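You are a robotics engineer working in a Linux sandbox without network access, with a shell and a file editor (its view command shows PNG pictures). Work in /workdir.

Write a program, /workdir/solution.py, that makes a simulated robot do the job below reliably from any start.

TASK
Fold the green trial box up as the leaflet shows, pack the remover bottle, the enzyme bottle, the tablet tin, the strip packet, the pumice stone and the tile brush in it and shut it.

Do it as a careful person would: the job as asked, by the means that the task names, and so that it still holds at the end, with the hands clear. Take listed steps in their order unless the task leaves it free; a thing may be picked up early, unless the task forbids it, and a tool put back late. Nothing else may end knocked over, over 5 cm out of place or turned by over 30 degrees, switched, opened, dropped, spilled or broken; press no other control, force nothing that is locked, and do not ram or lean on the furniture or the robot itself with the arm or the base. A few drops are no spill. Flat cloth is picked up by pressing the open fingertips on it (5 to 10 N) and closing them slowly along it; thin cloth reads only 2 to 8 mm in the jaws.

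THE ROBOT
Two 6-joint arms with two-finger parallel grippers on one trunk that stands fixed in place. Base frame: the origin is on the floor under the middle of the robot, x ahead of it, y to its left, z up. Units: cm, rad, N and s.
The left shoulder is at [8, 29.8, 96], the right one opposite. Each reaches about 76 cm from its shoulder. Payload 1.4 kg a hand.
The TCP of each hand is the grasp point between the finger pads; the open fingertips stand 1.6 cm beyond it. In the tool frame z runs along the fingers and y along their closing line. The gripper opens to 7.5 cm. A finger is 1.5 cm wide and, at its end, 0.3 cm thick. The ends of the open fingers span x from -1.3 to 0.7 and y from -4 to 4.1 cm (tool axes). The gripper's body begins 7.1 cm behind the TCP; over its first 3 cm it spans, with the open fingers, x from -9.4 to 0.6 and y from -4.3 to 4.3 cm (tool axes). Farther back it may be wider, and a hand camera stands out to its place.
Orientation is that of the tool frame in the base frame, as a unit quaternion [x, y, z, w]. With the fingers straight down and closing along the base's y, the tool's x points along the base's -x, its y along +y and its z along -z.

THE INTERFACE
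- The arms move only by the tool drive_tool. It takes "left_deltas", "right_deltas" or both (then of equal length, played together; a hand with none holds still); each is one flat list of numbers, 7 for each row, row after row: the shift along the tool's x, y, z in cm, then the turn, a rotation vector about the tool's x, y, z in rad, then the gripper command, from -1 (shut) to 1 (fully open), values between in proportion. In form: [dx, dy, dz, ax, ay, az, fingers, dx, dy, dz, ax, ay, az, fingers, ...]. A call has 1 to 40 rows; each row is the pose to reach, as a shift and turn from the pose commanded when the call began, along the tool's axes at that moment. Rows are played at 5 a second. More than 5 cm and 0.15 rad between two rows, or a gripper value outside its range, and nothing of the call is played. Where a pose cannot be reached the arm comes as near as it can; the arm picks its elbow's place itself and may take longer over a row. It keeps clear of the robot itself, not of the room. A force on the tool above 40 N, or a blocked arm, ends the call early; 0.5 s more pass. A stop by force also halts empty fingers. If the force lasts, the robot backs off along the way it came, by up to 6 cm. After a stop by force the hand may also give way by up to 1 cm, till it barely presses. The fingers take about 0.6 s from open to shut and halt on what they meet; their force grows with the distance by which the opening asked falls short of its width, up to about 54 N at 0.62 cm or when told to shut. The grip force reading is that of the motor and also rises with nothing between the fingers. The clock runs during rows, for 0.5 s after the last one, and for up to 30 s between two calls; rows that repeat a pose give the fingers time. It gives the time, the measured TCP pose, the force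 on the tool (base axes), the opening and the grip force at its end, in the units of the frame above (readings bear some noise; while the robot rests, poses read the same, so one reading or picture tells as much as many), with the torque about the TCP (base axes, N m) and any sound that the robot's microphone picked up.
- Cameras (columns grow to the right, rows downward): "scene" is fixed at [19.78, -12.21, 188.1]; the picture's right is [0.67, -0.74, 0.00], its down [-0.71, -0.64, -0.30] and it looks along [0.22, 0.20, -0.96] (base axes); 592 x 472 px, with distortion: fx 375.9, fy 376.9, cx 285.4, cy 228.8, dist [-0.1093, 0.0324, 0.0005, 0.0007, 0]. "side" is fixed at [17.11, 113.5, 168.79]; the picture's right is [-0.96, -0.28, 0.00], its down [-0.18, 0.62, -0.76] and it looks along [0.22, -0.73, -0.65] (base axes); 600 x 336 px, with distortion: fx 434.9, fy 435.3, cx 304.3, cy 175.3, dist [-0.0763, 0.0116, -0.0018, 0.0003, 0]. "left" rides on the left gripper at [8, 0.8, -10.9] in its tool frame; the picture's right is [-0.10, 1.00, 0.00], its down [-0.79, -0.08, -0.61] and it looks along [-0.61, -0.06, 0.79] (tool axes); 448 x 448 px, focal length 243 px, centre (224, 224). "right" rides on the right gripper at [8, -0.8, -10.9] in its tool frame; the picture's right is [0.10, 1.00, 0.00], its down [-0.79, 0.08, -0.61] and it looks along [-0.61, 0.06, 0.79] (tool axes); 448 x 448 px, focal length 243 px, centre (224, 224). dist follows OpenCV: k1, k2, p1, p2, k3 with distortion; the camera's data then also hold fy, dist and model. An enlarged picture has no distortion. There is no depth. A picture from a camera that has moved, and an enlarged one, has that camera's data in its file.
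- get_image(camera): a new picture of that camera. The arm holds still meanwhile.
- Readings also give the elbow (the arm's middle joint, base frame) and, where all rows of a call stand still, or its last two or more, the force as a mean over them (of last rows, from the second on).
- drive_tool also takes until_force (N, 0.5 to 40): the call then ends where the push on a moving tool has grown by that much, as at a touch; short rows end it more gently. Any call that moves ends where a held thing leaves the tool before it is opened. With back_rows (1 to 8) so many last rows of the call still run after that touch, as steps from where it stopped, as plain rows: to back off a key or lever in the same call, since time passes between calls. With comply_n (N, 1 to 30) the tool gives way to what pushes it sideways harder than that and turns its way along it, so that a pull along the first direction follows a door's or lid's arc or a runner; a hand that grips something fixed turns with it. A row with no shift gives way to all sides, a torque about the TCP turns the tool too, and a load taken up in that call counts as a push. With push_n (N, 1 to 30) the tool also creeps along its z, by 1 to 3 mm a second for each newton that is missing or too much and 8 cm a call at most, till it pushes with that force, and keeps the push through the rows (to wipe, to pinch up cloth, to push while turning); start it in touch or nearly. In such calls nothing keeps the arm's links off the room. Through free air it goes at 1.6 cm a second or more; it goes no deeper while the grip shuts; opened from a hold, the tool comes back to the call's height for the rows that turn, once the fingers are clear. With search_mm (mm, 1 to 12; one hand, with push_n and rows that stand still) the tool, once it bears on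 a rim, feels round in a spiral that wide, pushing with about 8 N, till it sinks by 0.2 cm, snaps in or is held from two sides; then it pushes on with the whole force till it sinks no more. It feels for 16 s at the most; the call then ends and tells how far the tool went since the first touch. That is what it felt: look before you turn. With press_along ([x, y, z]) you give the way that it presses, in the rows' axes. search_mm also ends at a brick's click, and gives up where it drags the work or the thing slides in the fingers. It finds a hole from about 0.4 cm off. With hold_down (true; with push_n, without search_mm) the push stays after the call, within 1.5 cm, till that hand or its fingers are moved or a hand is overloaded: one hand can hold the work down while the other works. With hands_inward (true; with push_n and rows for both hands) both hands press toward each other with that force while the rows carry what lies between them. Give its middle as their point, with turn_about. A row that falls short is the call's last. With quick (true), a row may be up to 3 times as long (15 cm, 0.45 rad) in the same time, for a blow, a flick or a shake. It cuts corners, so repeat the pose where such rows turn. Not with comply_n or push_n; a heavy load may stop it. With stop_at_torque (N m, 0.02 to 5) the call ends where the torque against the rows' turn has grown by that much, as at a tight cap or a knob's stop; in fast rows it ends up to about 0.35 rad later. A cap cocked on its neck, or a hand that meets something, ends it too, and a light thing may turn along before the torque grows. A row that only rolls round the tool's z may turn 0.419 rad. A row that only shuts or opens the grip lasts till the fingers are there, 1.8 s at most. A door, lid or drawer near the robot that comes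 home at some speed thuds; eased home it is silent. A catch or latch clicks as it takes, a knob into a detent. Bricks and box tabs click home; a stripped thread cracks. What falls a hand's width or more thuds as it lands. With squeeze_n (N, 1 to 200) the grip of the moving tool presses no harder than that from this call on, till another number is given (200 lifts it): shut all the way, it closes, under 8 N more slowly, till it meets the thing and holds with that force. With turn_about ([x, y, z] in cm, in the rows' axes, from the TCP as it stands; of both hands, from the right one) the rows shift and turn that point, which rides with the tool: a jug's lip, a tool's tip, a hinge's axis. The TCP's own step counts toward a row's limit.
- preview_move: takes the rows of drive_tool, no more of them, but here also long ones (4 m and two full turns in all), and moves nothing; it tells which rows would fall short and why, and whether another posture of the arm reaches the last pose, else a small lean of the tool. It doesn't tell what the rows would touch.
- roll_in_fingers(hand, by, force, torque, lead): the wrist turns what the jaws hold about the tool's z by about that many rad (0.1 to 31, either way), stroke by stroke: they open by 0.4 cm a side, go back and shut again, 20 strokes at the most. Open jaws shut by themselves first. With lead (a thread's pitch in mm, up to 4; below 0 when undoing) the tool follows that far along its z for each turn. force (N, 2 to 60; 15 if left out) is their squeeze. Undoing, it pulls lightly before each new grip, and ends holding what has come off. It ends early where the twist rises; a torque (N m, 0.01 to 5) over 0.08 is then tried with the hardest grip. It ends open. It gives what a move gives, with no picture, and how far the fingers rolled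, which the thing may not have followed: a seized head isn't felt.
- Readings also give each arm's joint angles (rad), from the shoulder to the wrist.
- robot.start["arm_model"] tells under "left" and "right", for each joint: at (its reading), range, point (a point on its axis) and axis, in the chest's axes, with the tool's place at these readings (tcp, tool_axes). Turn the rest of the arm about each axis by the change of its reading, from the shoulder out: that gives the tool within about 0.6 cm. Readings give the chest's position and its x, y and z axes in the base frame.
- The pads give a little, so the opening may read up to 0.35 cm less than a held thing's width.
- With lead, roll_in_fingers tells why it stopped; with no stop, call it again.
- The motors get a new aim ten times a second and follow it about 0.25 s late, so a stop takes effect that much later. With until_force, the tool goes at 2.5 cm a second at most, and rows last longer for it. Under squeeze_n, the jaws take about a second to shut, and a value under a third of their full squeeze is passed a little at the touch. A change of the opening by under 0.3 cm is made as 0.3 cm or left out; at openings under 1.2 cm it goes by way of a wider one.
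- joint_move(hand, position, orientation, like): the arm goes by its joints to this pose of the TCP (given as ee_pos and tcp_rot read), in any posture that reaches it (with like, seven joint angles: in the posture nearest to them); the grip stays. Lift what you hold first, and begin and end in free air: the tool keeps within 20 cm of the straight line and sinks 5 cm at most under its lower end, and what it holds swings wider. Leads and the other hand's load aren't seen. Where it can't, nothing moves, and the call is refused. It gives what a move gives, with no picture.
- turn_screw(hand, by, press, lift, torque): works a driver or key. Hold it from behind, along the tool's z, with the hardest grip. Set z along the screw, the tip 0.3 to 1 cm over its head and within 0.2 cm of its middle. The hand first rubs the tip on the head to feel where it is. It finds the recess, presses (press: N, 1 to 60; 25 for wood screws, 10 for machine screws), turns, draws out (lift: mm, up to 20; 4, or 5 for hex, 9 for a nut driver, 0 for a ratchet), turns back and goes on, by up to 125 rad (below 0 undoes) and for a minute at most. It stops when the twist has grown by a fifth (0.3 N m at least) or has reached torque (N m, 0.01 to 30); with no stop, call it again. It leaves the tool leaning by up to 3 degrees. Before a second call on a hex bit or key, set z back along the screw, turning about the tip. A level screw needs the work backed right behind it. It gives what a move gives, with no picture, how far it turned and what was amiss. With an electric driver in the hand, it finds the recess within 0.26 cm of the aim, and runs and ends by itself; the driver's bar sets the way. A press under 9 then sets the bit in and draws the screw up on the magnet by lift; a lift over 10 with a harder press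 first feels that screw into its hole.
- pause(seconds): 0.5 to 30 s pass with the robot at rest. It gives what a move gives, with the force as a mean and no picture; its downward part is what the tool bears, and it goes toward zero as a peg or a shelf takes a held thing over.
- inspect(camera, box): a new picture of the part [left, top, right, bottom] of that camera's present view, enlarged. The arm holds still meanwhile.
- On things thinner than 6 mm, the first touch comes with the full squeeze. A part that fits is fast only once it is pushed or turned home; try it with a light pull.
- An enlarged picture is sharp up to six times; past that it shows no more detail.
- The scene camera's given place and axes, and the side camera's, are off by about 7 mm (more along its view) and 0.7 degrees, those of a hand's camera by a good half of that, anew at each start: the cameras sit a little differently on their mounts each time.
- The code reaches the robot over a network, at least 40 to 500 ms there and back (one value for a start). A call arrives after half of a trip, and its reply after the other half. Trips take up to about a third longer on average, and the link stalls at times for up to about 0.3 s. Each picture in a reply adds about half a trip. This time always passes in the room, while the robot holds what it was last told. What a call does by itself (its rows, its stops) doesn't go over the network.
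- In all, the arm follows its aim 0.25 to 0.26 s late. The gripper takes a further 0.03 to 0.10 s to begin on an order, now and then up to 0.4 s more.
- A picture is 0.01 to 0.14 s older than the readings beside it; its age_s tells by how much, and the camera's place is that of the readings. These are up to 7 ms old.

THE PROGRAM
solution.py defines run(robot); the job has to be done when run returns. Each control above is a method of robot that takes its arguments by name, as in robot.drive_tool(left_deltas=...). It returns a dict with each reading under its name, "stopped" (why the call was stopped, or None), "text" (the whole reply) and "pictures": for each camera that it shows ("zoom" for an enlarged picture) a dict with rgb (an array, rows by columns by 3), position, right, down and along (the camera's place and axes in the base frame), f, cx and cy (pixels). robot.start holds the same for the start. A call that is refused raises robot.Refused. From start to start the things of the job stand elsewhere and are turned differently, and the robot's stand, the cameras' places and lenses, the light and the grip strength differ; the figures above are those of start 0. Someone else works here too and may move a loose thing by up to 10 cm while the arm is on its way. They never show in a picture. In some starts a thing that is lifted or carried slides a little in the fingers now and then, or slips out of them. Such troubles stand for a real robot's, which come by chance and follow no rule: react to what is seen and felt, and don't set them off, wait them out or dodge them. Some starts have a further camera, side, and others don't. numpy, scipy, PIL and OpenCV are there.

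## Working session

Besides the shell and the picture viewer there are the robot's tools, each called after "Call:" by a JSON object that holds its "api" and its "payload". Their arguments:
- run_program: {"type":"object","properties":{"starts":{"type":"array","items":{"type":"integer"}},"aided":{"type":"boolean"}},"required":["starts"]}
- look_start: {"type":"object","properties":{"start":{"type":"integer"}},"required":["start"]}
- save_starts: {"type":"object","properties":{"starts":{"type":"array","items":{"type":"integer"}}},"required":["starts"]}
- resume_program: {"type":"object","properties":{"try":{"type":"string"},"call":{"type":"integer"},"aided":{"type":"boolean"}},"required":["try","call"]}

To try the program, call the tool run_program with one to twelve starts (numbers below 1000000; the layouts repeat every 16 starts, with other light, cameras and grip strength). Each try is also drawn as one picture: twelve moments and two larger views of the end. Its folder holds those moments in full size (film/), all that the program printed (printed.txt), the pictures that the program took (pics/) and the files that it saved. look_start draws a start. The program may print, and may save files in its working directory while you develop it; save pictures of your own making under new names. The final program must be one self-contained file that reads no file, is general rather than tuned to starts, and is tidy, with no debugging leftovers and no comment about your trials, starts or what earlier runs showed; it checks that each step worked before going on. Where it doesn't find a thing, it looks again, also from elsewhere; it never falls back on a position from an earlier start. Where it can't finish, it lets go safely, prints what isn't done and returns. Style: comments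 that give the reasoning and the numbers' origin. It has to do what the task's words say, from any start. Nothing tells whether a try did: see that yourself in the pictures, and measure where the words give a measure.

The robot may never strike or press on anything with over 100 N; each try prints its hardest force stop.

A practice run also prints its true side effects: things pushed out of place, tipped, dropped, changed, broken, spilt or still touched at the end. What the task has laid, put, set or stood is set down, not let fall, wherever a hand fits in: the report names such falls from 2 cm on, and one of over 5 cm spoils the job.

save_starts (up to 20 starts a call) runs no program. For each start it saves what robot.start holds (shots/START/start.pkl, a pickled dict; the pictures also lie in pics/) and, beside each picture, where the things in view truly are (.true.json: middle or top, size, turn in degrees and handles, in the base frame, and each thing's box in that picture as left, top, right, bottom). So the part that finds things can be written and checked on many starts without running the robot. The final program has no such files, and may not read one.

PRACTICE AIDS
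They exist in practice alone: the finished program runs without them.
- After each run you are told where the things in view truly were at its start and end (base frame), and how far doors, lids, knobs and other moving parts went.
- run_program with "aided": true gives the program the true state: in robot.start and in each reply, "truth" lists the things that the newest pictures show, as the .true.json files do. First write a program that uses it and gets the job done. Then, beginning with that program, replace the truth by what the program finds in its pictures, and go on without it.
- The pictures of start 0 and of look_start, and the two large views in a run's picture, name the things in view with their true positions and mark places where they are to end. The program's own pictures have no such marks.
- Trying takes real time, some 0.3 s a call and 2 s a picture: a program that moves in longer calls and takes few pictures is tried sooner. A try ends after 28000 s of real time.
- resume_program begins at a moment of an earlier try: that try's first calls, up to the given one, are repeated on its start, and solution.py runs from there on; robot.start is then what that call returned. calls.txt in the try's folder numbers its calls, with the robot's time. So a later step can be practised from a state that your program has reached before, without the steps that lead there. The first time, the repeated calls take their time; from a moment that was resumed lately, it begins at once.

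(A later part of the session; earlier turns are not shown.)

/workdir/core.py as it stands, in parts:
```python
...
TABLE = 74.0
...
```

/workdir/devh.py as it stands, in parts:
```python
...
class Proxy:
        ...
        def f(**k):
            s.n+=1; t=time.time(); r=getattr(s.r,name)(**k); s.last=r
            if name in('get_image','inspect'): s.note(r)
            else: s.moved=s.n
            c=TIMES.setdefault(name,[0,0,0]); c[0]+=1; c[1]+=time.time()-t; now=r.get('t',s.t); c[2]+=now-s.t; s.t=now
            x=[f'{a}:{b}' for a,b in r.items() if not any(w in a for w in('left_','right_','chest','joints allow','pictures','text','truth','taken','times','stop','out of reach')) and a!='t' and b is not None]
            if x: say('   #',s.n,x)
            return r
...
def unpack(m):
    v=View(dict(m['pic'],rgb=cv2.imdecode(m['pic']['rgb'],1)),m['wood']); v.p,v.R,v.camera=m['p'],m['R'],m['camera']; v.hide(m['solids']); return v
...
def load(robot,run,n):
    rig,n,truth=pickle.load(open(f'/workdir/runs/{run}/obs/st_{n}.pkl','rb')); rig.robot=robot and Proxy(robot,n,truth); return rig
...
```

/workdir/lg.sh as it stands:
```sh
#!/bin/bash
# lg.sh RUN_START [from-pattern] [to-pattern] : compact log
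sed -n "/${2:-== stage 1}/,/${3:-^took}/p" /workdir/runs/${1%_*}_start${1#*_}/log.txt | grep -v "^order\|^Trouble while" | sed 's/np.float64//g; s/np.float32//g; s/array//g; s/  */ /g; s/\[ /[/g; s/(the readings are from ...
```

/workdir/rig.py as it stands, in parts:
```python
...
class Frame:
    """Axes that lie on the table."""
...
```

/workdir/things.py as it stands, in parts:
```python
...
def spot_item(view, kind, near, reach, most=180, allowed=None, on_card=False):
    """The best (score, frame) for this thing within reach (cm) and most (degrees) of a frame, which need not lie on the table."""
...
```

```bash
cd /workdir && cat lid.py
```

```text
from fold import *

WALL_GRIP = np.array([0, -8.8, 2.2])


def front_grips(hand, box):
    """Ways to take the box by its double front wall: (cost, finger, place)."""
    for u, slant, flip in product((0, -4, 4), (0, 15, 30, -15), (1, -1)):
        finger = Finger(hand, box, ramp(-V, 0, slant, flip), 0.0, (0, 0, TIP))
        finger.spot = WALL_GRIP + u * U
        yield abs(u) / 8 + abs(slant) / 40, finger, finger.spot


def moved(finger, box, force=(0, 0, 0), rows=1):
    """The waypoint that puts the box there, for a finger that grips its front wall."""
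    turned, shift = panel_poses(box.angles)["base"]
    return Finger(finger.hand, box, turned @ finger.R, 0.0, finger.point).to(turned @ finger.spot + shift - CARD / 2 * UP, force, rows)


def take_wall(rig, finger, place):
    rig.park(finger.hand.other)
    approach(rig, finger.to(place + 7 * UP, width=4.5))
    rig.move(finger.to(place, width=4.5), finger.to(place, rows=5), rest=4, squeeze_n=35)
    log("  wall", finger.hand.name, finger.where() - place, finger.hand.width)
    rig.holder, finger.spot = finger, place
    if not 0.6 < finger.hand.width < 1.3:
        raise Trouble("the fingers missed the front wall")
    follow_grip(rig)


def follow_grip(rig):
    """The box goes where the hand that grips its wall goes."""
    finger = rig.holder
    p, R = finger.hand.now()
    along, (turned, shift) = R @ finger.R.T @ U, panel_poses(rig.box.angles)["base"]
    yaw = np.arctan2(along[1], along[0])
    rig.box.place(*(p + R @ finger.point - turn(UP, yaw) @ (turned @ finger.spot + shift))[:2], yaw)


def leave_wall(rig):
    finger, rig.holder = rig.holder, None
    rig.move(finger.to(finger.spot, rows=3), finger.to(finger.spot, width=3.5, rows=3), finger.to(finger.spot + 7 * UP, width=3.5), squeeze_n=200)


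def shift_box(rig, target, later=()):
    """The right hand puts the box there by its front wall and keeps it so; its grip is to serve for the later places too."""
    def options():
        for cost, finger, place in front_grips(rig.right, rig.box):
            yield cost, (finger, place), [finger.to(place + 7 * UP), *(moved(finger, b, -10 * UP) for b in (rig.box, target, *later))]
    if not rig.holder:
        take_wall(rig, *chosen(Site(rig.obstacles.values()).choose(options()), "take the front wall"))
    if apart(rig.box, target) > 2 or rig.box.angles.get("base", 0) != target.angles.get("base", 0):
        rig.park(rig.left)
        rig.move(moved(rig.holder, rig.box, UP, 3), moved(rig.holder, target, UP), moved(rig.holder, target, -10 * UP, 4), speed=6)
        rig.box.angles["base"] = target.angles.get("base", 0)
        follow_grip(rig)


def tip_tray(rig):
    """Tip the tray up about the back crease while the lid stays on the table."""
    box = rig.box

    def tipped(finger, place, angle):
        hinge = np.array([place[0], 9.15, 0.1])
        return finger.to(hinge, -min(angle, 60) / 10 * UP, 1, turn(U, -rad(angle)) @ finger.R, point=finger.point + finger.R.T @ (hinge - place))

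    def options():
        for hand, top in product(rig.hands.values(), (85, 78, 70, 60)):
            for cost, finger, place in front_grips(hand, box):
                yield cost + (85 - top) / 6, (finger, place, top), [finger.to(place + 7 * UP), *(tipped(finger, place, a) for a in (0, top / 2, top))]
    let_go(rig)
    finger, place, top = chosen(Site(rig.obstacles.values()).choose(options()), "tip the tray")
    log("tip", finger.hand.name, place, top)
    take_wall(rig, finger, place)
    rig.move(*(tipped(finger, place, a) for a in np.linspace(0, top, 26)), rest=15)
    peek("tipped", "back")
    rig.move(*(tipped(finger, place, a) for a in np.linspace(top, 0, 20)), finger.to(place))
    follow_grip(rig)
    box.angles["back"] = 0.33 * top
    leave_wall(rig)


def pinching(hand, box, name, point, R, angles, width, rows):
    """The waypoint of a fingertip at a point of the flat blank, once it is folded to these angles."""
    turned, shift = panel_poses(angles)[name]
    return Finger(hand, box, turned @ R, width, (0, 0, TIP)).to(turned @ point + shift, rows=rows)


def pinch(rig, hand, open_, shut):
    rig.move(open_, shut, rest=3)
    log("  pinched", hand.width, hand.felt)
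    if hand.width < 0.08:
        raise Trouble("the fingers missed the card")


def fold_wing(rig, s):
    box, hand, name = rig.box, rig.left, SIDES[s] + " wing"

    def options():
        for splay, lift in product((0, 15), (0, 15)):
            along = -V * np.cos(rad(splay)) - s * U * np.sin(rad(splay))

            def to(wing, width=0.0, draw=0.0, rows=1, R=frame(along, np.cross(along, -s * U)), lift=lift):
                angles = {**box.angles, name: wing, "back": box.angles["back"] + lift * np.clip((wing - 85) / 60, 0, 1)}
                return pinching(hand, box, name, [13.0 * s, 27.9, 0] - draw * R[:, 2], R, angles, width, rows)
            yield splay / 30 + lift / 40, to, [to(start, 4.5, 5), to(start), to(75), to(top), to(85, 2, 5)]
    observe(rig, "back")
    start, top = box.angles.get(name, 0), KNOB.get("wing", 153)
    to = chosen(Site(rig.obstacles.values(), other=rig.right.body_now()).choose(options()), f"fold the {name}")
    rig.go(to(start, 4.5, 5))
    pinch(rig, hand, to(start, 4.5), to(start, rows=4))
    rig.move(*(to(a) for a in np.linspace(start, top, 16)), rest=5)
    rig.pause(8)
    peek("held", name)
    rig.move(*(to(a) for a in np.linspace(top - 8, 92, 7)), to(92, 2.6, rows=3), to(92, 2.6, 6))
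    box.angles[name] = 89


def fold_flap(rig):
    box, hand = rig.box, rig.left

    def options():
        for u, slant, flip, low in product((0, -4, 4), (0, 20, 40), (1, -1), (45, 32)):
            def to(flap, back, width=0.0, draw=0.0, rows=1, u=u, R=frame(-V * np.cos(rad(slant)) + U * np.sin(rad(slant)), UP * flip)):
                return pinching(hand, box, "flap", [u, 33.6, 0] - draw * R[:, 2], R, {**box.angles, "flap": flap, "back": back}, width, rows)
            yield slant / 80 + (50 - low) / 30 + abs(u) / 10, (to, low), \
                [to(start, rest, 4.5, 6), to(start, rest), to(60, (rest + low) / 2), to(125, low), to(72, rest, 3, 6)]
    observe(rig, "back")
    start, rest = box.angles.get("flap", 0), box.angles["back"]
    to, low = chosen(Site(rig.obstacles.values(), other=rig.right.body_now()).choose(options()), "fold the flap")
    rig.go(to(start, rest, 4.5, 6))
    pinch(rig, hand, to(start, rest, 4.5), to(start, rest, rows=4))
    rig.move(*(to(*angles) for angles in np.linspace((start, rest), (125, low), 20)), rest=15)
    peek("held", "flap")
    rig.move(*(to(*angles) for angles in np.linspace((118, low), (72, rest), 7)), to(72, rest, 3, rows=3), to(72, rest, 3, 6))
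    box.angles["flap"] = 69


def outside(name, v, off=0.0, **angles):
    """A point on the outer face of the back wall, lid or flap."""
    turned, shift = panel_poses({"back": 90, **angles})[name]
    return turned @ [0, v, -CARD / 2 - off] + shift


def miss(waypoint, box):
    p, R = waypoint.hand.now()
    return box.R.T @ (p + R @ waypoint.point - waypoint.place)


def shut_lid(rig):
    box, left, right = rig.box, rig.left, rig.right
    now = box.angles["back"], box.angles.get("lid", 0)
    course = [(45, 5, 29, 0.5), (60, 15, 28, 1), (72, 28, 26, 1.5), (81, 42, 24, 2), (87, 52, 23, 2.5), (90, 58, 22.5, 3)]
    course = [c for c in course[:-1] if c[0] + c[1] > sum(now) + 8] + course[-1:]
    course.insert(0, (*now, course[0][2] + 0.5, 0))
    stop, rest = np.array([0, 9.6, 4.3]), np.array([0, -8.0, 6.1])

    def pushers():
        for lean, slant, flip in product((60, 50), (0, 15, 30), (1, -1)):
            finger = Finger(left, box, ramp(V, lean, slant, flip), 0.0, (-0.1, 0, TIP))

            def to(back, lid, v, force, off=0.0, draw=0.0, finger=finger):
                normal = panel_poses({"back": back, "lid": lid})["lid"][0] @ UP
                return finger.to(outside("lid", v + draw, 0.3 + off, back=back, lid=lid), force * normal, 4)
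            yield slant / 30 + (60 - lean) / 20, (finger, to), [to(*course[0], 2.5, 6), to(*course[0], 2.5), *(to(*c) for c in course), finger.to(stop, -6 * V)]

    def jaws():
        for slant, flip in product((0, 15, 30), (1, -1)):
            def to(lid, flap, force=(0, 0, 0), shift=(0, 0, 0), lean=None, width=None, depth=2.8, rows=3, slant=slant, flip=flip):
                upper, lower = outside("lid", 31.74 - 2.7, lid=lid), outside("flap", 31.74 + depth, lid=lid, flap=flap)
                _, dv, dz = upper - lower
                width = width or np.hypot(dv, dz)
                R = ramp(-V, np.degrees(np.arctan2(dz, dv)) if lean is None else lean, slant, flip)
                return Finger(right, box, R, width, (-0.1, pad_side(R, V) * width / 2, TIP)).to(upper + shift, force, rows)
            yield slant / 30, to, [to(50, 70, lean=20, width=7.5), to(64, 70), to(66, 112, 5 * V), to(80, 110, 5 * V), to(90, 90, -8 * UP, lean=-6, width=7.5)]
    site = Site(rig.obstacles.values())
    (back, push), vee = chosen(site.choose(pushers()), "lift the lid"), chosen(site.choose(jaws()), "tuck the flap in")
    front = Finger(right, box, frame((0, np.sin(rad(48)), -np.cos(rad(48))), U), 6.0, (-0.1, 0, TIP))
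    rig.park(left)
    approach(rig, front.to(rest + 4 * UP))
    rig.move(front.to(rest + 0.5 * UP), front.to(rest, -10 * UP, 5))
    rig.holder, front.spot = front, rest
    rig.go(push(*course[0], 2.5, 6))
    rig.move(push(*course[0], 2.5), *(push(*c) for c in course))
    log("  down", left.felt, back.where() - outside("lid", 22.5, 0.3, lid=58))
    if miss(push(*course[-1]), box)[2] > 0.9:
        raise Trouble("the wings have caught on the sides")
    rig.move(front.to(rest, rows=3), front.to(rest - 6 * V + 1.5 * UP))
    box.angles.update(back=90, lid=58)
    rig.holder, back.spot = back, back.where()
    peek("shut", "back", "lid", "flap")
    rig.go(vee(46, 70, lean=20, width=7.5))
    rig.move(vee(63, 70, -1.5 * UP, lean=20, width=7.5, rows=8))
    rig.move(back.to(back.where() + (0, 2, 1)), back.to((0, 11.5, 8)), back.to(stop + 1.5 * V), back.to(stop, -2 * V, 4))
    log("  backed", back.where() - stop, miss(vee(63, 70, lean=20, width=7.5), box))
    peek("shut", "back", "lid", "flap")
    rig.move(vee(64, 60, -1.5 * UP), *(vee(64, f, (f - 60) / 52 * 3 * V - 1.5 * UP) for f in (80, 96, 112)), back.to(stop, -2 * V, 3), back.to(stop, -4 * V, 9))
    trim = np.zeros(3)
    for _ in range(3):
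        error = miss(vee(64, 112, shift=(back.where() - stop) * V), box) * (V + UP)
        log("  folded", error, back.where() - stop, right.felt, left.felt)
        peek("shut", "back", "lid", "flap")
        if np.abs(error).max() < 0.35:
            break
        trim -= error
        rig.move(vee(64, 112, 3 * V - 1.5 * UP, trim))
    rig.move(vee(79, 112, 3 * V - 2.5 * UP, trim, rows=8))
    log("  entered", miss(vee(79, 112), box), right.felt)
    peek("shut", "back", "lid", "flap")
    if miss(vee(79, 112), box)[2] > 0.8:
        raise Trouble("the flap has caught on the front wall")
    rig.move(vee(79, 95, V - 3 * UP, trim, depth=2), vee(79, 70, -3 * UP, trim, depth=1.2), vee(80, 90, -3 * UP, lean=-6, width=7.5, rows=8), back.to(stop, -2 * V, 5))
    log("  free", miss(vee(80, 90, lean=-6, width=7.5), box), right.felt)
    rig.move(vee(90, 90, -5 * UP, lean=-6, width=7.5, rows=10), rest=10)
    log("  pressed", miss(vee(90, 90, lean=-6, width=7.5), box), right.felt)
    peek("shut", "back", "lid", "flap")
    rig.holder = None
    rig.move(vee(90, 90, lean=-6, width=7.5), vee(90, 90, shift=6 * UP, lean=-6, width=7.5, rows=8), back.to(stop, rows=2), back.to(stop + 3 * V + 2 * UP))
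    box.angles.update(back=90, lid=92, flap=88)
    rig.park(left)
    rig.park(right)


def press_lid(rig):
    """Press home a lid whose flap is in."""
    spot = np.array([0, -5.4, 5.0])

    def options():
        for hand, azimuth, tilt, spin in product(rig.hands.values(), range(0, 360, 45), (0, 15), (-90, 0, 90)):
            finger = Finger(hand, rig.box, leaning(azimuth, tilt, spin))
            yield tilt / 30, finger, [finger.to(spot + 7 * UP), finger.to(spot, -7 * UP)]
    finger = chosen(Site(rig.obstacles.values()).choose(options()), "press the lid")
    approach(rig, finger.to(spot + 7 * UP))
    rig.move(finger.to(spot + 3 * UP), finger.to(spot, -7 * UP, 10), rest=10)
    log("  pressed", finger.where() - spot, finger.hand.felt)
    rig.move(finger.to(spot, rows=3), finger.to(spot + 7 * UP))
    rig.box.angles.update(back=90, lid=92, flap=88)
    rig.park(finger.hand)
```

```bash
cd /workdir && for s in 9 12 4 10 8 11 0 1 7 13 2; do echo "## $s: $(W=300 ./lg.sh 068_$s '== stage 4' '== stage 5' | grep -o 'heard.*' | tr '\n' ' ') $(W=300 ./lg.sh 068_$s '== stage 8' | grep -E '^ (down|entered|free|pressed)|STEP (shut|press)|TROUBLE' | sed -E 's/ (down) \[[^]]*\] \[([^]]*)\].*/\1(\2)/; s/ (entered|free|pressed) \[([^]]*)\].*/\1(\2)/; s/STEP.*/|/' | tr '\n' ' ') $(W=300 ./lg.sh 068_$s '== stage 8' | grep -E 'est |VISBAD' | tail -1 | sed -E 's/.*(\{.*\}).*TRUE/\1/')"; done; ls runs/068_start10
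```

```text
## 9: heard:click, click']  | down(-0.21 -0.04 -0.24) entered(-0.03 -0.27 -0.65) free(0.05 0.47 -0.5 ) pressed(-0.01 0.29 -0.58)  {'lid': 96, 'back': 91} back=88 flap=87 lid=93 near=90 nBE=90 nFE=90 nwing=89 top=79
## 12: heard:click, click']  | down(-0.29 -0.07 -0.25) entered(-0.13 -0.19 -0.6 ) free(-0.01 0.6 -0.37) pressed(0.06 0.27 -0.68)  {'lid': 90, 'back': 93} back=90 inner=100 lid=92 near=90 nBE=90 nFE=90 nwing=88 top=79
## 4: heard:click, click']  | down(-0.28 -0. -0.11) entered(-0.16 -0.11 -0.58) free(-0.1 0.45 -0.69) pressed(-0.15 0.1 -0.61)  {'lid': 90, 'back': 91} back=89 inner=98 lid=93 near=90 nBE=90 nFE=90 nwing=89 top=81
## 10: heard:click, click']  | down(-0.43 -0.05 -0.3 ) entered(-0.03 -0.31 -0.57) free(0.02 0.37 -0.63) pressed(0.02 0.35 -0.56)  {'lid': 93, 'back': 89} back=88 flap=87 lid=93 near=90 nBE=90 nFE=90 nwing=88 top=84
## 8: heard:click, click']  | down(-0.25 -0. -0.3 ) entered(-0.18 -0.17 -0.53) free(0.07 0.51 -0.45) pressed(0.06 0.2 -0.65)  {'lid': 93, 'back': 91} back=88 flap=86 lid=93 near=90 nBE=90 nFE=90 nwing=88 top=85
## 11: heard:click, click']  | down(-0.47 -0.09 -0.26) entered(-0.01 -0.2 -0.33) free(0.15 0.35 -0.55) pressed(-0.08 0.17 -0.29)  {'lid': 93, 'back': 93} back=89 inner=93 lid=93 near=90 nBE=90 nFE=90 nwing=88 top=86
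## 0: heard:click, click']  | down(-0.23 -0.17 -0.26) entered(0.03 -0.3 -0.48) free(0.13 0.41 -0.6 ) pressed(0.13 0.3 -0.46)  {'lid': 93, 'back': 93} back=90 inner=98 lid=92 near=90 nBE=90 nFE=90 nwing=88 top=81
## 1: heard:click, click']  | down(-0.31 0.04 -0.35) entered(-0.06 -0.27 -0.5 ) free(-0.04 0.54 -0.55) pressed(-0.07 0.35 -0.4 )  {'lid': 90, 'back': 91} back=88 flap=86 lid=93 near=90 nBE=90 nFE=90 nwing=91 top=86
## 7: heard:click, click']  | down(-0.33 0.14 -0.2 ) entered(-0.25 -0.26 -0.5 ) free(0.1 0.45 -0.5 ) pressed(-0.23 0.04 -0.52)  {'lid': 93, 'back': 92} back=88 flap=86 lid=93 near=90 nBE=90 nFE=90 nwing=89 top=81
## 13: heard:click, click']  | down(-0.37 -0.19 -0.26) entered(-0.17 -0.35 -0.61) free(0.12 0.61 -0.5 ) pressed(-0.14 0.03 -0.71)  {'lid': 90, 'back': 93} back=90 inner=97 lid=92 near=90 nBE=90 nFE=90 nwing=88 top=82
## 2: heard:click, click']  | down(-0.44 0.02 -0.28) entered(-0.21 -0.27 -0.6 ) free(0.02 0.51 -0.39) pressed(-0.06 0.41 -0.66)  {'lid': 90, 'back': 90} back=88 flap=87 lid=93 near=90 nBE=90 nFE=90 nwing=91 top=81
calls.txt
film
film.png
log.txt
obs
pics
printed.txt
shut279_right.png
shut292_right.png
shut453_right.png
shut457_right.png
shut459_right.png
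shut461_right.png
shut464_right.png
solution.py
```

```bash
cd /workdir && cat calib.py
```

```text
from rig import *

ERROR_PRIOR = np.r_[[0.04] * 6, 0.008, 0.02, 0.008, 1.5, 0.8, 0.8, [0.4] * 3, [0.006] * 3]
MOUNT_PRIOR = np.r_[[0.6] * 3, [0.009] * 3]
EYE, SIGHT = np.array([8, 0, -10.9]), unit([-0.27, 0, 0.96])
LEAFLET_WIDTH = 44
LID_STATES = [{"back": 90, "lid": 92}, {"back": 90, "lid": 48}, {"back": 65, "lid": 30}, {"back": 44, "lid": 17}]
PLAN = np.dstack(np.meshgrid(np.arange(0, 90, 0.5), np.arange(-60, 60, 0.5), [TABLE], indexing="ij"))


def locate(box, views, reach, turns):
    """Move the box to where its shape fits the green in one of these views best; returns how well (1 at best)."""
    score, shift, yaw = max((search(view, (view.card + 1) / 2, view.card * 0 + 1, box.plates(), box.p, box.R, reach, np.radians(turns), 0.5, 2) for view in views),
                            key=lambda found: found[0])
    box.place(*box.at(*shift)[:2], wrap(box.yaw + yaw))
    return score


def refine(box, views, free, spans):
    """Fit the box's place and the free fold angles; the other folds may have crept by a few degrees."""
    names = [name for name in PANELS if name in free or box.angles.get(name)]

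    def state(x):
        p, R, poses = np.r_[x[:2], TABLE], turn(UP, x[2]), panel_poses(dict(zip(names, np.degrees(x[3:]))))
        return [(view.R.T @ R, view.R.T @ (p - view.p), poses) for view in views]
    fit = align(views, state, np.r_[box.p[:2], box.yaw, [rad(box.angles.get(name, 0)) for name in names]],
                np.r_[1, 1, 0.05, [rad(6 if name in free else 2.5) for name in names]], spans)
    box.place(*fit.x[:3])
    box.angles.update({name: angle if name.endswith(" ear") else max(angle, 0) for name, angle in zip(names, np.degrees(fit.x[3:])) if name in free})
    return fit


def scan(box, views, name, reach):
    """Try a fold at all angles within reach. Each is scored by the green (cm2) that the box then covers and by the brown cut edge (cm) under the panel's rim."""
    number, expected = list(PANELS).index(name), box.angles.get(name, 0)
    angles = np.arange(-51 if name.endswith(" ear") else 0, 82 if name == "flap" else 97, 3.0)
    angles = angles[np.abs(angles - expected) < reach]
    scores = -np.minimum(np.abs(angles - expected) / 20, 1.5)
    for view in views:
        card = cv2.resize(np.nan_to_num(view.card), None, fx=0.5, fy=0.5, interpolation=cv2.INTER_AREA)
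        area = (2 * np.linalg.norm(box.cloud([name]).mean(0) - view.p) / view.f[0]) ** 2
        for k, angle in enumerate(angles):
            state = *box.seen_from(view), panel_poses({**box.angles, name: angle})
            line = rim(view, *state)
            line = part_of(line, (line.panel == number) & (folded(state[2], line.flat, line.panel)[:, 2] > 1.5))
            green = across(view.tint[..., 0], line, np.arange(-0.6, 0.9, 0.1))
            ridge = np.nan_to_num(np.minimum(green[:, :-8], green[:, 8:]) - green[:, 4:-4]).max(1, initial=0)
            scores[k] += area * (card * view.mask(faces(*state), 0.5)).sum() + np.clip(ridge / 0.2 - 0.3, 0, 1).sum()
    box.angles[name] = angles[scores.argmax()]
    return scores.max() - scores[np.abs(angles - box.angles[name]) > 20].max(initial=-np.inf)


def settle(box, views):
    """Fit the box's place, with a search if it isn't about where it was; returns how much of its outline then fits."""
    place = *box.p[:2], box.yaw
    fit = refine(box, views, (), (2, 1.2))
    if fit.share < 0.55 or fit.count < 20:
        box.place(*place)
        locate(box, [view for view in views if view.camera not in HANDS], 12, range(-36, 37, 3))
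        fit = refine(box, views, (), (2, 1.2))
    return fit.share * fit.count / (fit.count + 20)


def make_out(box, views, free):
    """Fit the box to these views. The first free fold may stand anyhow, and how surely it does is returned too; the others are near where they were."""
    states = [Box(*box.p[:2], box.yaw, {**box.angles, **state}) for state in ({}, *(LID_STATES if "lid" in free else ()))]
    best = max(states, key=lambda state: settle(state, views))
    box.place(*best.p[:2], best.yaw)
    box.angles = best.angles
    sure = {name: scan(box, views, name, 180 if name == free[0] else 25) for name in PANELS if name in free}
    return refine(box, views, free, (1.2, 0.7, 0.5)), sure[free[0]] if free else np.inf


def sees_box(hand, box):
    eye, axes = hand.camera(hand.links_now())
    C = (box.cloud() - eye) @ axes
    return np.mean((np.abs(C[:, 0]) < 0.9 * C[:, 2]) & (np.abs(C[:, 1] + 0.35 * C[:, 2]) < 0.55 * C[:, 2])) > 0.12


def free_hands(rig):
    return [hand for hand in rig.hands.values() if not (rig.holder and rig.holder.hand is hand)]


def vantage(rig, hands, place, way, distance):
    """Bring a hand's camera to where it sees this place from that distance, looking as nearly as possible along way."""
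    def options():
        for hand, azimuth, tilt, spin in product(hands, range(0, 360, 45), (5, 20, 35, 50), range(-135, 181, 45)):
            R = leaning(azimuth, tilt, spin)
            pose = To(hand, place, R, EYE + distance * SIGHT, 7.5 if hand.load is None else hand.opening, np.zeros(3), 1)
            yield 4 * np.linalg.norm(R @ SIGHT - unit(way)), pose, [pose]
    padded = [cloud + 1.5 * UP for cloud in (*rig.obstacles.values(), rig.box.cloud())]
    pose = Site(padded, other=rig.holder and rig.holder.hand.body_now()).choose(options()).result
    if pose:
        rig.go(pose)
        return rig.look(pose.hand.name)


def observe(rig, *free, way=None):
    """Find where the box is now and how far these folds stand, if so wished from a hand that looks along way; look again from elsewhere while that stays unclear."""
    box, angles = rig.box, dict(rig.box.angles)
    place, middle = (*box.p[:2], box.yaw), box.cloud(free[:1] or PANELS).mean(0)
    views = [rig.zoom("scene", box.cloud(), 20)] + [rig.look(hand.name) for hand in free_hands(rig) if sees_box(hand, box)]
    views += filter(None, [way is not None and vantage(rig, free_hands(rig), middle, way, 28)])
    for attempt in range(4):
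        if attempt == 1:
            views += [rig.zoom("side", box.cloud(), 20)] if "side" in rig.fixed else []
        elif attempt == 2:
            views += filter(None, [vantage(rig, free_hands(rig), middle, -UP, 30)])
        elif attempt == 3:
            for hand in free_hands(rig):
                rig.park(hand)
            views = [rig.zoom(camera, box.cloud(), 50) for camera in rig.fixed]
        box.place(*place)
        box.angles = dict(angles)
        fit, sure = make_out(box, views, free)
        log("  observe", attempt, [view.camera for view in views], fit.count, np.array(fit.shares), fit.spread[:2], round(sure, 1), box.p[:2] - place[:2], round(np.degrees(box.yaw - place[2]), 1))
        if fit.share > 0.7 - 0.03 * attempt and fit.count > 50 and fit.spread[:2].max() < 0.3 and (attempt > 1 or sure > 2):
            peek("observed", views, free, place, angles)
            return apart(box, Frame(*place))
    peek("observed", views, free, place, angles)
    box.place(*place)
    box.angles = angles
    raise Trouble("the box can't be made out")


def find_room(view, box):
    """The leaflet, as a cloud of points, and the table's near edge."""
    tint = sample(view.tint, view.project(PLAN))
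    green, blue = tint[..., 0], tint[..., 1]
    blank = Cloud(box.cloud()).tree.query(PLAN, distance_upper_bound=2)[0] < 1
    wood, paper = (np.abs(green) < 0.07) & (np.abs(blue + 0.04) < 0.15) | blank & (green > 0.2), (blue > 0.15) & (green < 0.22)
    x, y = PLAN[..., 0], PLAN[..., 1]
    plan, feet = (1.0 * paper - wood).astype(np.float32), []
    for yaw in np.radians(range(-20, 21, 2)):
        u, v, _ = np.moveaxis((PLAN[:41, :121] - PLAN[20, 60]) @ turn(UP, yaw), -1, 0)
        strip = (u > 0) & (u < 4)
        sheet, before, flanks = strip & (np.abs(v) < LEAFLET_WIDTH / 2), (u > -3) & (u < 0) & (np.abs(v) < 26), strip & (np.abs(np.abs(v) - LEAFLET_WIDTH / 2 - 2.5) < 2)
        pattern = sheet / sheet.sum() - 0.6 * before / before.sum() - 0.4 * flanks / flanks.sum()
        score = cv2.filter2D(plan, -1, pattern.astype(np.float32)) * (x > box.p[0] + 12) * (x < 82) * (np.abs(y) < 30)
        feet.append((score.max(), x.flat[score.argmax()], y.flat[score.argmax()], yaw))
    score, *foot = max(feet)
    foot = Frame(*foot)
    width, length = (a.ravel() for a in np.meshgrid(np.arange(-22, 23.0), np.arange(0, 32.0)))
    leaflet = np.column_stack([length * np.sin(rad(32)), width, length * np.cos(rad(32))]) @ foot.R.T + foot.p
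    share = np.cumsum((wood | (green > 0.35)).mean(1))
    rows = np.arange(16, 72)
    return score, leaflet, x[rows[np.argmax(share[rows + 6] - 2 * share[rows] + share[rows - 6])], 0]


def card_cast(views):
    """The table's colour in a camera, which has a cast of its own, from that of the card."""
    return WOOD + np.median(np.concatenate([view.tint[view.card > 0.9] for view in views]), 0) - CARD_TINT


def find_blank(rig):
    """Find the flat blank, and correct the fixed cameras' places so that they agree on it."""
    box = Box(42, 0, 0)
    if locate(box, [rig.look(camera) for camera in rig.fixed], 24, range(-180, 180, 3)) < 0.5:
        raise Trouble("the blank isn't to be seen")
    views, poses = [rig.zoom(camera, box.cloud(), 15) for camera in rig.fixed], panel_poses({})
    for view in views:
        view.card[view.mask(faces(*box.seen_from(view), poses)) == 0] = np.nan
        if np.sum(view.card > 0.9) > 2000:
            rig.wood[view.camera] = card_cast([view])
    views = [rig.zoom(camera, box.cloud(), 15) for camera in rig.fixed]

    def cameras(x):
        return [(view.p + error[:3], view.R @ rotmat(error[3:])) for view, error in zip(views, x[3:].reshape(-1, 6))]

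    def state(x):
        return [(R.T @ turn(UP, x[2]), R.T @ (np.r_[x[:2], TABLE] - p), poses) for p, R in cameras(x)]
    fit = align(views, state, np.r_[box.p[:2], box.yaw, np.zeros(6 * len(views))], np.r_[3, 3, 0.1, np.tile(MOUNT_PRIOR, len(views))], (4, 4, 2.5, 1.5, 0.8, 0.5))
    log("blank", fit.x[:2], np.degrees(fit.x[2]).round(1), fit.count, np.array(fit.shares))
    if fit.share < 0.6:
        raise Trouble("the blank's outline can't be made out")
    for view, (p, R) in zip(views, cameras(fit.x)):
        rig.fixed[view.camera].p, rig.fixed[view.camera].R = p, R
    rig.box = Box(*fit.x[:3])


def survey_poses(rig, hand, count):
    """Postures from which the hand's camera sees the blank, as unlike each other as can be."""
    box, rng, options = rig.box, np.random.default_rng(1), []
    site = Site([*rig.obstacles.values(), box.cloud()], other=hand.other.body_now())
    for _ in range(3000):
        p = box.at(rng.uniform(-14, 14), rng.uniform(-15, 15) + 6 * hand.side, rng.uniform(9, 18))
        spin = rng.uniform(0, 2 * np.pi)
        R = frame([rng.uniform(-0.4, 0.7), rng.uniform(-0.7, 0.7), -1], [np.cos(spin), np.sin(spin), 0])
        eye, sight = p + R @ EYE, R @ SIGHT
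        if sight[2] < -0.5 and np.linalg.norm(eye + sight * (TABLE - eye[2]) / sight[2] - box.at(0, 5, 0)) < 16:
            pose = To(hand, p, R, np.zeros(3), 7.5, np.zeros(3), 1)
            if site.rate(0, pose, [pose]).margin > 3 and pose.joints()[2] > 0.7:
                options.append(pose.joints())
        if len(options) == 50:
            break
    poses = [min(options, key=lambda q: np.abs(q - [0.6, 0.4, 1.8, 0.8, 1.57, 0]).sum())]
    while len(poses) < count:
        poses.append(max(options, key=lambda q: min(np.linalg.norm((q - c) * [2, 2, 2, 1.5, 2, 0.7]) for c in poses)))
    return poses


def calibrate(hand, shots, box, spans):
    poses = panel_poses(box.angles)

    def state(x):
        hand.set_error(x)
        return [(R.T @ box.R, R.T @ (box.p - p), poses) for p, R in (hand.camera(view.q) for view in shots)]
    fit = align(shots, state, np.zeros(18), ERROR_PRIOR, spans, hand.error)
    hand.set_error(fit.x)
    return fit


def survey(rig, hand):
    """Fit the arm's errors to pictures of the blank that its camera takes from a dozen postures."""
    for _ in range(3):
        hand.set_error(np.zeros(18))
        rig.wood.pop(hand.name, None)
        poses, shots = survey_poses(rig, hand, 12), []
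        while poses:
            rig.travel(hand, poses.pop(int(np.argmin([np.abs(q - hand.goal).max() for q in poses]))), 7.5)
            shots.append(rig.look(hand.name))
            calibrate(hand, shots, rig.box, (4, 4, 3, 2, 1, 0.6) if len(shots) < 4 else (2.5, 1.2, 0.6))
        fit = calibrate(hand, shots, rig.box, (0.6, 0.4))
        rig.wood[hand.name] = card_cast(shots)
        log("CAL", hand.name, round(fit.share, 2), np.array(fit.shares), hand.error * np.r_[[1000] * 9, [1] * 6, [1000] * 3])
        rig.park(hand)
        if observe(rig) < 0.7 and fit.share > 0.8:
            return
    raise Trouble(f"the {hand.name} arm's camera doesn't agree with the blank")


def get_bearings(rig):
    rig.swing({hand: [np.r_[hand.goal[0], PARK[1:]], PARK] for hand in rig.hands.values()}, 7.5)
    find_blank(rig)
    rooms = [find_room(rig.look(camera), rig.box) for camera in rig.fixed]
    rig.obstacles["leaflet"], rig.edge = max(rooms, key=lambda room: room[0])[1], rooms[list(rig.fixed).index("scene")][2] + 1
    log("room", [(round(room[0], 2), room[1][22, :2], room[2]) for room in rooms])
```

```bash
cd /workdir && for s in 9 12 4 10 15 8 11 0 1 7 13 2; do echo "## $s: $(W=300 ./lg.sh 068_$s '== stage 3' '== stage 5' | grep -E "^ \[[0-9]+ t" | grep -E 'front=[3-6][0-9]' | sed -E 's/^ \[([0-9]+) t[0-9]+\] [^{]*(\{[^}]*\}) err (\[[^]]*\]).*(front=[0-9]*)( inner=[-0-9]*)?.*(top=[-0-9]*).*/\1 \2 \3 \4\5 \6;/' | tr '\n' ' ' | cut -c1-260)"; done; grep -l "left the tool" runs/06[2-8]_start*/log.txt | while read f; do n=$(sed -n '/== stage 7/,$p' $f | grep -c "TROUBLE.*\(left the tool\|slipped\)"); m=$(sed -n '/== stage 1/,/== stage 2/p' $f | grep -c "TROUBLE.*\(left the tool\|slipped\)"); [ $((n+m)) -gt 0 ] && echo $f $n $m; done; cat reg.py
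```

```text
## 9: 269 {'front': 51} [0.03 -0.28 -0.42] front=47 top=7; 275 {} [0.08 -0.14 -0.25] front=47 top=7; 
## 12: 255 {'front': 54} [0.01 -0.19 -0.07] front=46 top=14; 261 {} [-0.03 -0.16 -0.07] front=46 top=14; 
## 4: 317 {'front': 50} [-0.08 -0.26 0.53] front=45 top=3; 323 {} [-0.07 -0.27 0.49] front=45 top=3; 
## 10: 270 {'front': 61} [-0.08 -0.53 0.13] front=45 top=17; 276 {} [-0.12 -1. -0.11] front=45 top=17; 
## 15: 260 {'front': 53} [0.1 -0.25 0.23] front=47 top=12; 266 {} [0.22 -0.13 0.43] front=47 top=12; 
## 8: 249 {'front': 48} [0.01 -0.31 0.53] front=45 top=9; 255 {} [0.07 -0.2 0.66] front=45 top=9; 
## 11: 263 {'front': 54} [0.06 -0.07 0.33] front=47 top=8; 269 {} [0.15 -0.06 0.47] front=47 top=8; 
## 0: 244 {'front': 54} [-0.14 -0.52 0.08] front=45 top=12; 250 {} [-0.13 -0.59 0.17] front=45 top=12; 
## 1: 259 {'front': 53} [-0.02 -0.1 -0.79] front=48 top=10; 265 {} [0.05 -0.1 -0.63] front=47 top=10; 
## 7: 276 {'front': 53} [0.02 0.16 0.61] front=47 top=10; 282 {} [0.06 0.14 0.68] front=47 top=9; 
## 13: 224 {'front': 58} [-0.11 -0.32 0.04] front=46 top=15; 230 {} [0. -0.55 0.28] front=46 top=15; 
## 2: 300 {'front': 55} [-0.05 -0.24 -0.19] front=47 top=15; 306 {} [0.04 -0.18 -0.06] front=47 top=15; 
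runs/062_start1/log.txt 0 1
runs/067_start3/log.txt 1 0
runs/067_start9/log.txt 2 0
runs/068_start15/log.txt 1 0
"""reg.py RUN pattern : replay saved observations whose first free fold matches"""
import sys,os,glob; os.chdir('/tmp'); sys.path.insert(0,'/workdir')
from devh import *
from multiprocessing import Pool
def one(f):
    d=pickle.load(open(f,'rb')); free=tuple(d.get('free') or ())
    if not free or not re.search(sys.argv[2],free[0]) : return
    T={k:x['now'] for k,x in d['truth'].items() if 'now' in x}; views=[unpack(m) for m in d['views']]; name=free[0]; out=[]
    if name.endswith(' ear'):
        free=(name,name.split()[0]); priors=[{name:84},{name:-30}]
    elif 'lid' in free: priors=[{'back':90,'lid':58}]
    else: priors=[{}]
    for pr in priors:
        b=Box(*d['box'],{**d['angles'],**pr}); fit,sure=make_out(b,views,free)
        out.append('%s sure %4.1f sh %.2f n%3d'%([round(b.angles[n]) for n in free],sure,fit.share,fit.count)+(' e%.1f'%apart(b,Frame(*d['true'])) if d['true'] else ''))
    return '%-12s %-4s T%s old %d | '%(f.split('/')[3][9:]+':'+f[-7:-4],short(name),[round(T[n]) if n in T else None for n in free],d['angles'][name])+' | '.join(out), name,T.get(name),d['angles'][name]
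if __name__=='__main__':
    fs=sorted(f for f in glob.glob(f'/workdir/runs/{sys.argv[1]}_start*/obs/[0-9]*.pkl') if 'item' not in f)
    with Pool(2) as p: R=[r for r in p.map(one,fs,8) if r]
    pickle.dump(R,open('/tmp/reg.pkl','wb')); open('/tmp/reg.txt','w').write('\n'.join(r[0] for r in R)+'\n')
```

```bash
cd /workdir && for r in 067_3 067_9; do W=150 ./lg.sh $r "== stage 7" | grep -B2 -A9 "TROUBLE" | grep -v "observe\|realign" | grep -E "took|TROUBLE|item err" ; done; which black yapf autopep8 ruff flake8 pyflakes; python -c "import pyflakes" ; for f in core vis rig calib things fold lid pack job; do echo -n "$f $(awk 'length>140' $f.py | wc -l) $(awk 'length>160' $f.py | wc -l); "; done; cat ed.py; cat > regitem.py <<'E'
"""regitem.py : replay saved item looks"""
import sys,os,glob; os.chdir('/tmp'); sys.path.insert(0,'/workdir')
from devh import *
from multiprocessing import Pool
def one(f):
    d=pickle.load(open(f,'rb')); kind=[k for k in KINDS if k.name==d['kind']][0]; v=unpack(d['views'][0])
    it=Frame(); it.p,it.R=d['found']; it.yaw=np.arctan2(it.R[1,0],it.R[0,0]); inside=it.p[2]>TABLE+0.1
    s,fd=spot_item(v,kind,it,2,20,None,inside)
    return f.split('/')[3]+':'+f.split('/')[-1][:3],kind.name,inside,s,np.linalg.norm(fd.p-it.p)
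if __name__=='__main__':
    fs=sorted(glob.glob('/workdir/runs/06[78]_start*/obs/*_item.pkl'))
    with Pool(2) as p: R=p.map(one,fs,8)
    pickle.dump(R,open(sys.argv[1],'wb'))
    for k in KINDS:
        for inside in (False,True):
            s=np.array([r[3] for r in R if r[1]==k.name and r[2]==inside]); print(k.name,inside,len(s),np.sort(s)[:4],np.median(s).round(2))
E
time python regitem.py /tmp/ri0.pkl
```

```text
 took 4.18 [0.86 0.11 -0.2 ] [0.57 0.01 -0. ]
TROUBLE stopped in row 5 (right hand): the held thing left the tool
 [357] item err [-8.78 2.17] -1 z 75.1 tilt 0 in box [-11.99 -30.66]
TROUBLE the box can't be made out
 [441] item err [-1.66 5.64] -18 z 75.4 tilt 0 in box [4.43 1.43]
 [441] item err [-0.15 -0.03] 1 z 75.4 tilt 0 in box [4.43 1.43]
TROUBLE stopped in row 11 (right hand): the held thing left the tool
 [507] item err [4.57 -1.49] -27 z 75.1 tilt 0 in box [2.51 -16.87]
 took 3.48 [-0.51 0.15 0.23] [-0.42 -0.16 -0. ]
TROUBLE stopped in row 11 (left hand): the held thing left the tool
 [566] item err [0.15 0.34] 1 z 75.1 tilt 180 in box [21.41 8.15]
TROUBLE the box can't be made out
took 3321 s, cpu 156 calls,real,robot: {'drive_tool': [373.0, 2425.0, 1690.0], 'get_image': [169.0, 291.0, 0.0], 'inspect': [98.0, 193.0, 0.0], 'joint
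core 0 0; vis 7 1; rig 5 2; calib 8 6; things 3 0; fold 13 3; lid 9 1; pack 8 3; job 6 3; def sub(f,*pairs):
    s=open(f).read()
    for a,b in pairs:
        assert s.count(a)==1,(f,a,s.count(a))
        s=s.replace(a,b)
    open(f,'w').write(s)
def between(f,a,b,new):
    s=open(f).read(); i=s.index(a); j=s.index(b,i) if b else len(s)
    open(f,'w').write(s[:i]+new+s[j:])
remover bottle False 47 [0.   0.86 0.87 0.88] 0.93
remover bottle True 22 [0.61 0.66 0.67 0.67] 0.75
enzyme bottle False 49 [0.43 0.78 0.79 0.8 ] 0.87
enzyme bottle True 23 [0.63 0.64 0.65 0.65] 0.68
tablet tin False 47 [0.91 0.92 0.92 0.92] 0.94
tablet tin True 21 [0.4  0.59 0.63 0.65] 0.74
strip packet False 38 [0.66 0.82 0.84 0.85] 0.91
strip packet True 35 [0.16 0.18 0.19 0.25] 0.91
pumice stone False 31 [0.89 0.9  0.92 0.93] 0.95
pumice stone True 26 [0.49 0.8  0.81 0.81] 0.87
tile brush False 39 [0.22 0.81 0.83 0.83] 0.87
tile brush True 45 [0.61 0.75 0.76 0.8 ] 0.87which: no black in (/usr/local/sbin:/usr/local/bin:/usr/sbin:/usr/bin:/sbin:/bin)
which: no yapf in (/usr/local/sbin:/usr/local/bin:/usr/sbin:/usr/bin:/sbin:/bin)
which: no autopep8 in (/usr/local/sbin:/usr/local/bin:/usr/sbin:/usr/bin:/sbin:/bin)
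which: no ruff in (/usr/local/sbin:/usr/local/bin:/usr/sbin:/usr/bin:/sbin:/bin)
which: no flake8 in (/usr/local/sbin:/usr/local/bin:/usr/sbin:/usr/bin:/sbin:/bin)
which: no pyflakes in (/usr/local/sbin:/usr/local/bin:/usr/sbin:/usr/bin:/sbin:/bin)
Traceback (most recent call last):
  File "<string>", line 1, in <module>
    import pyflakes
ModuleNotFoundError: No module named 'pyflakes'

real	0m35.731s
user	1m6.886s
sys	0m2.431s
```

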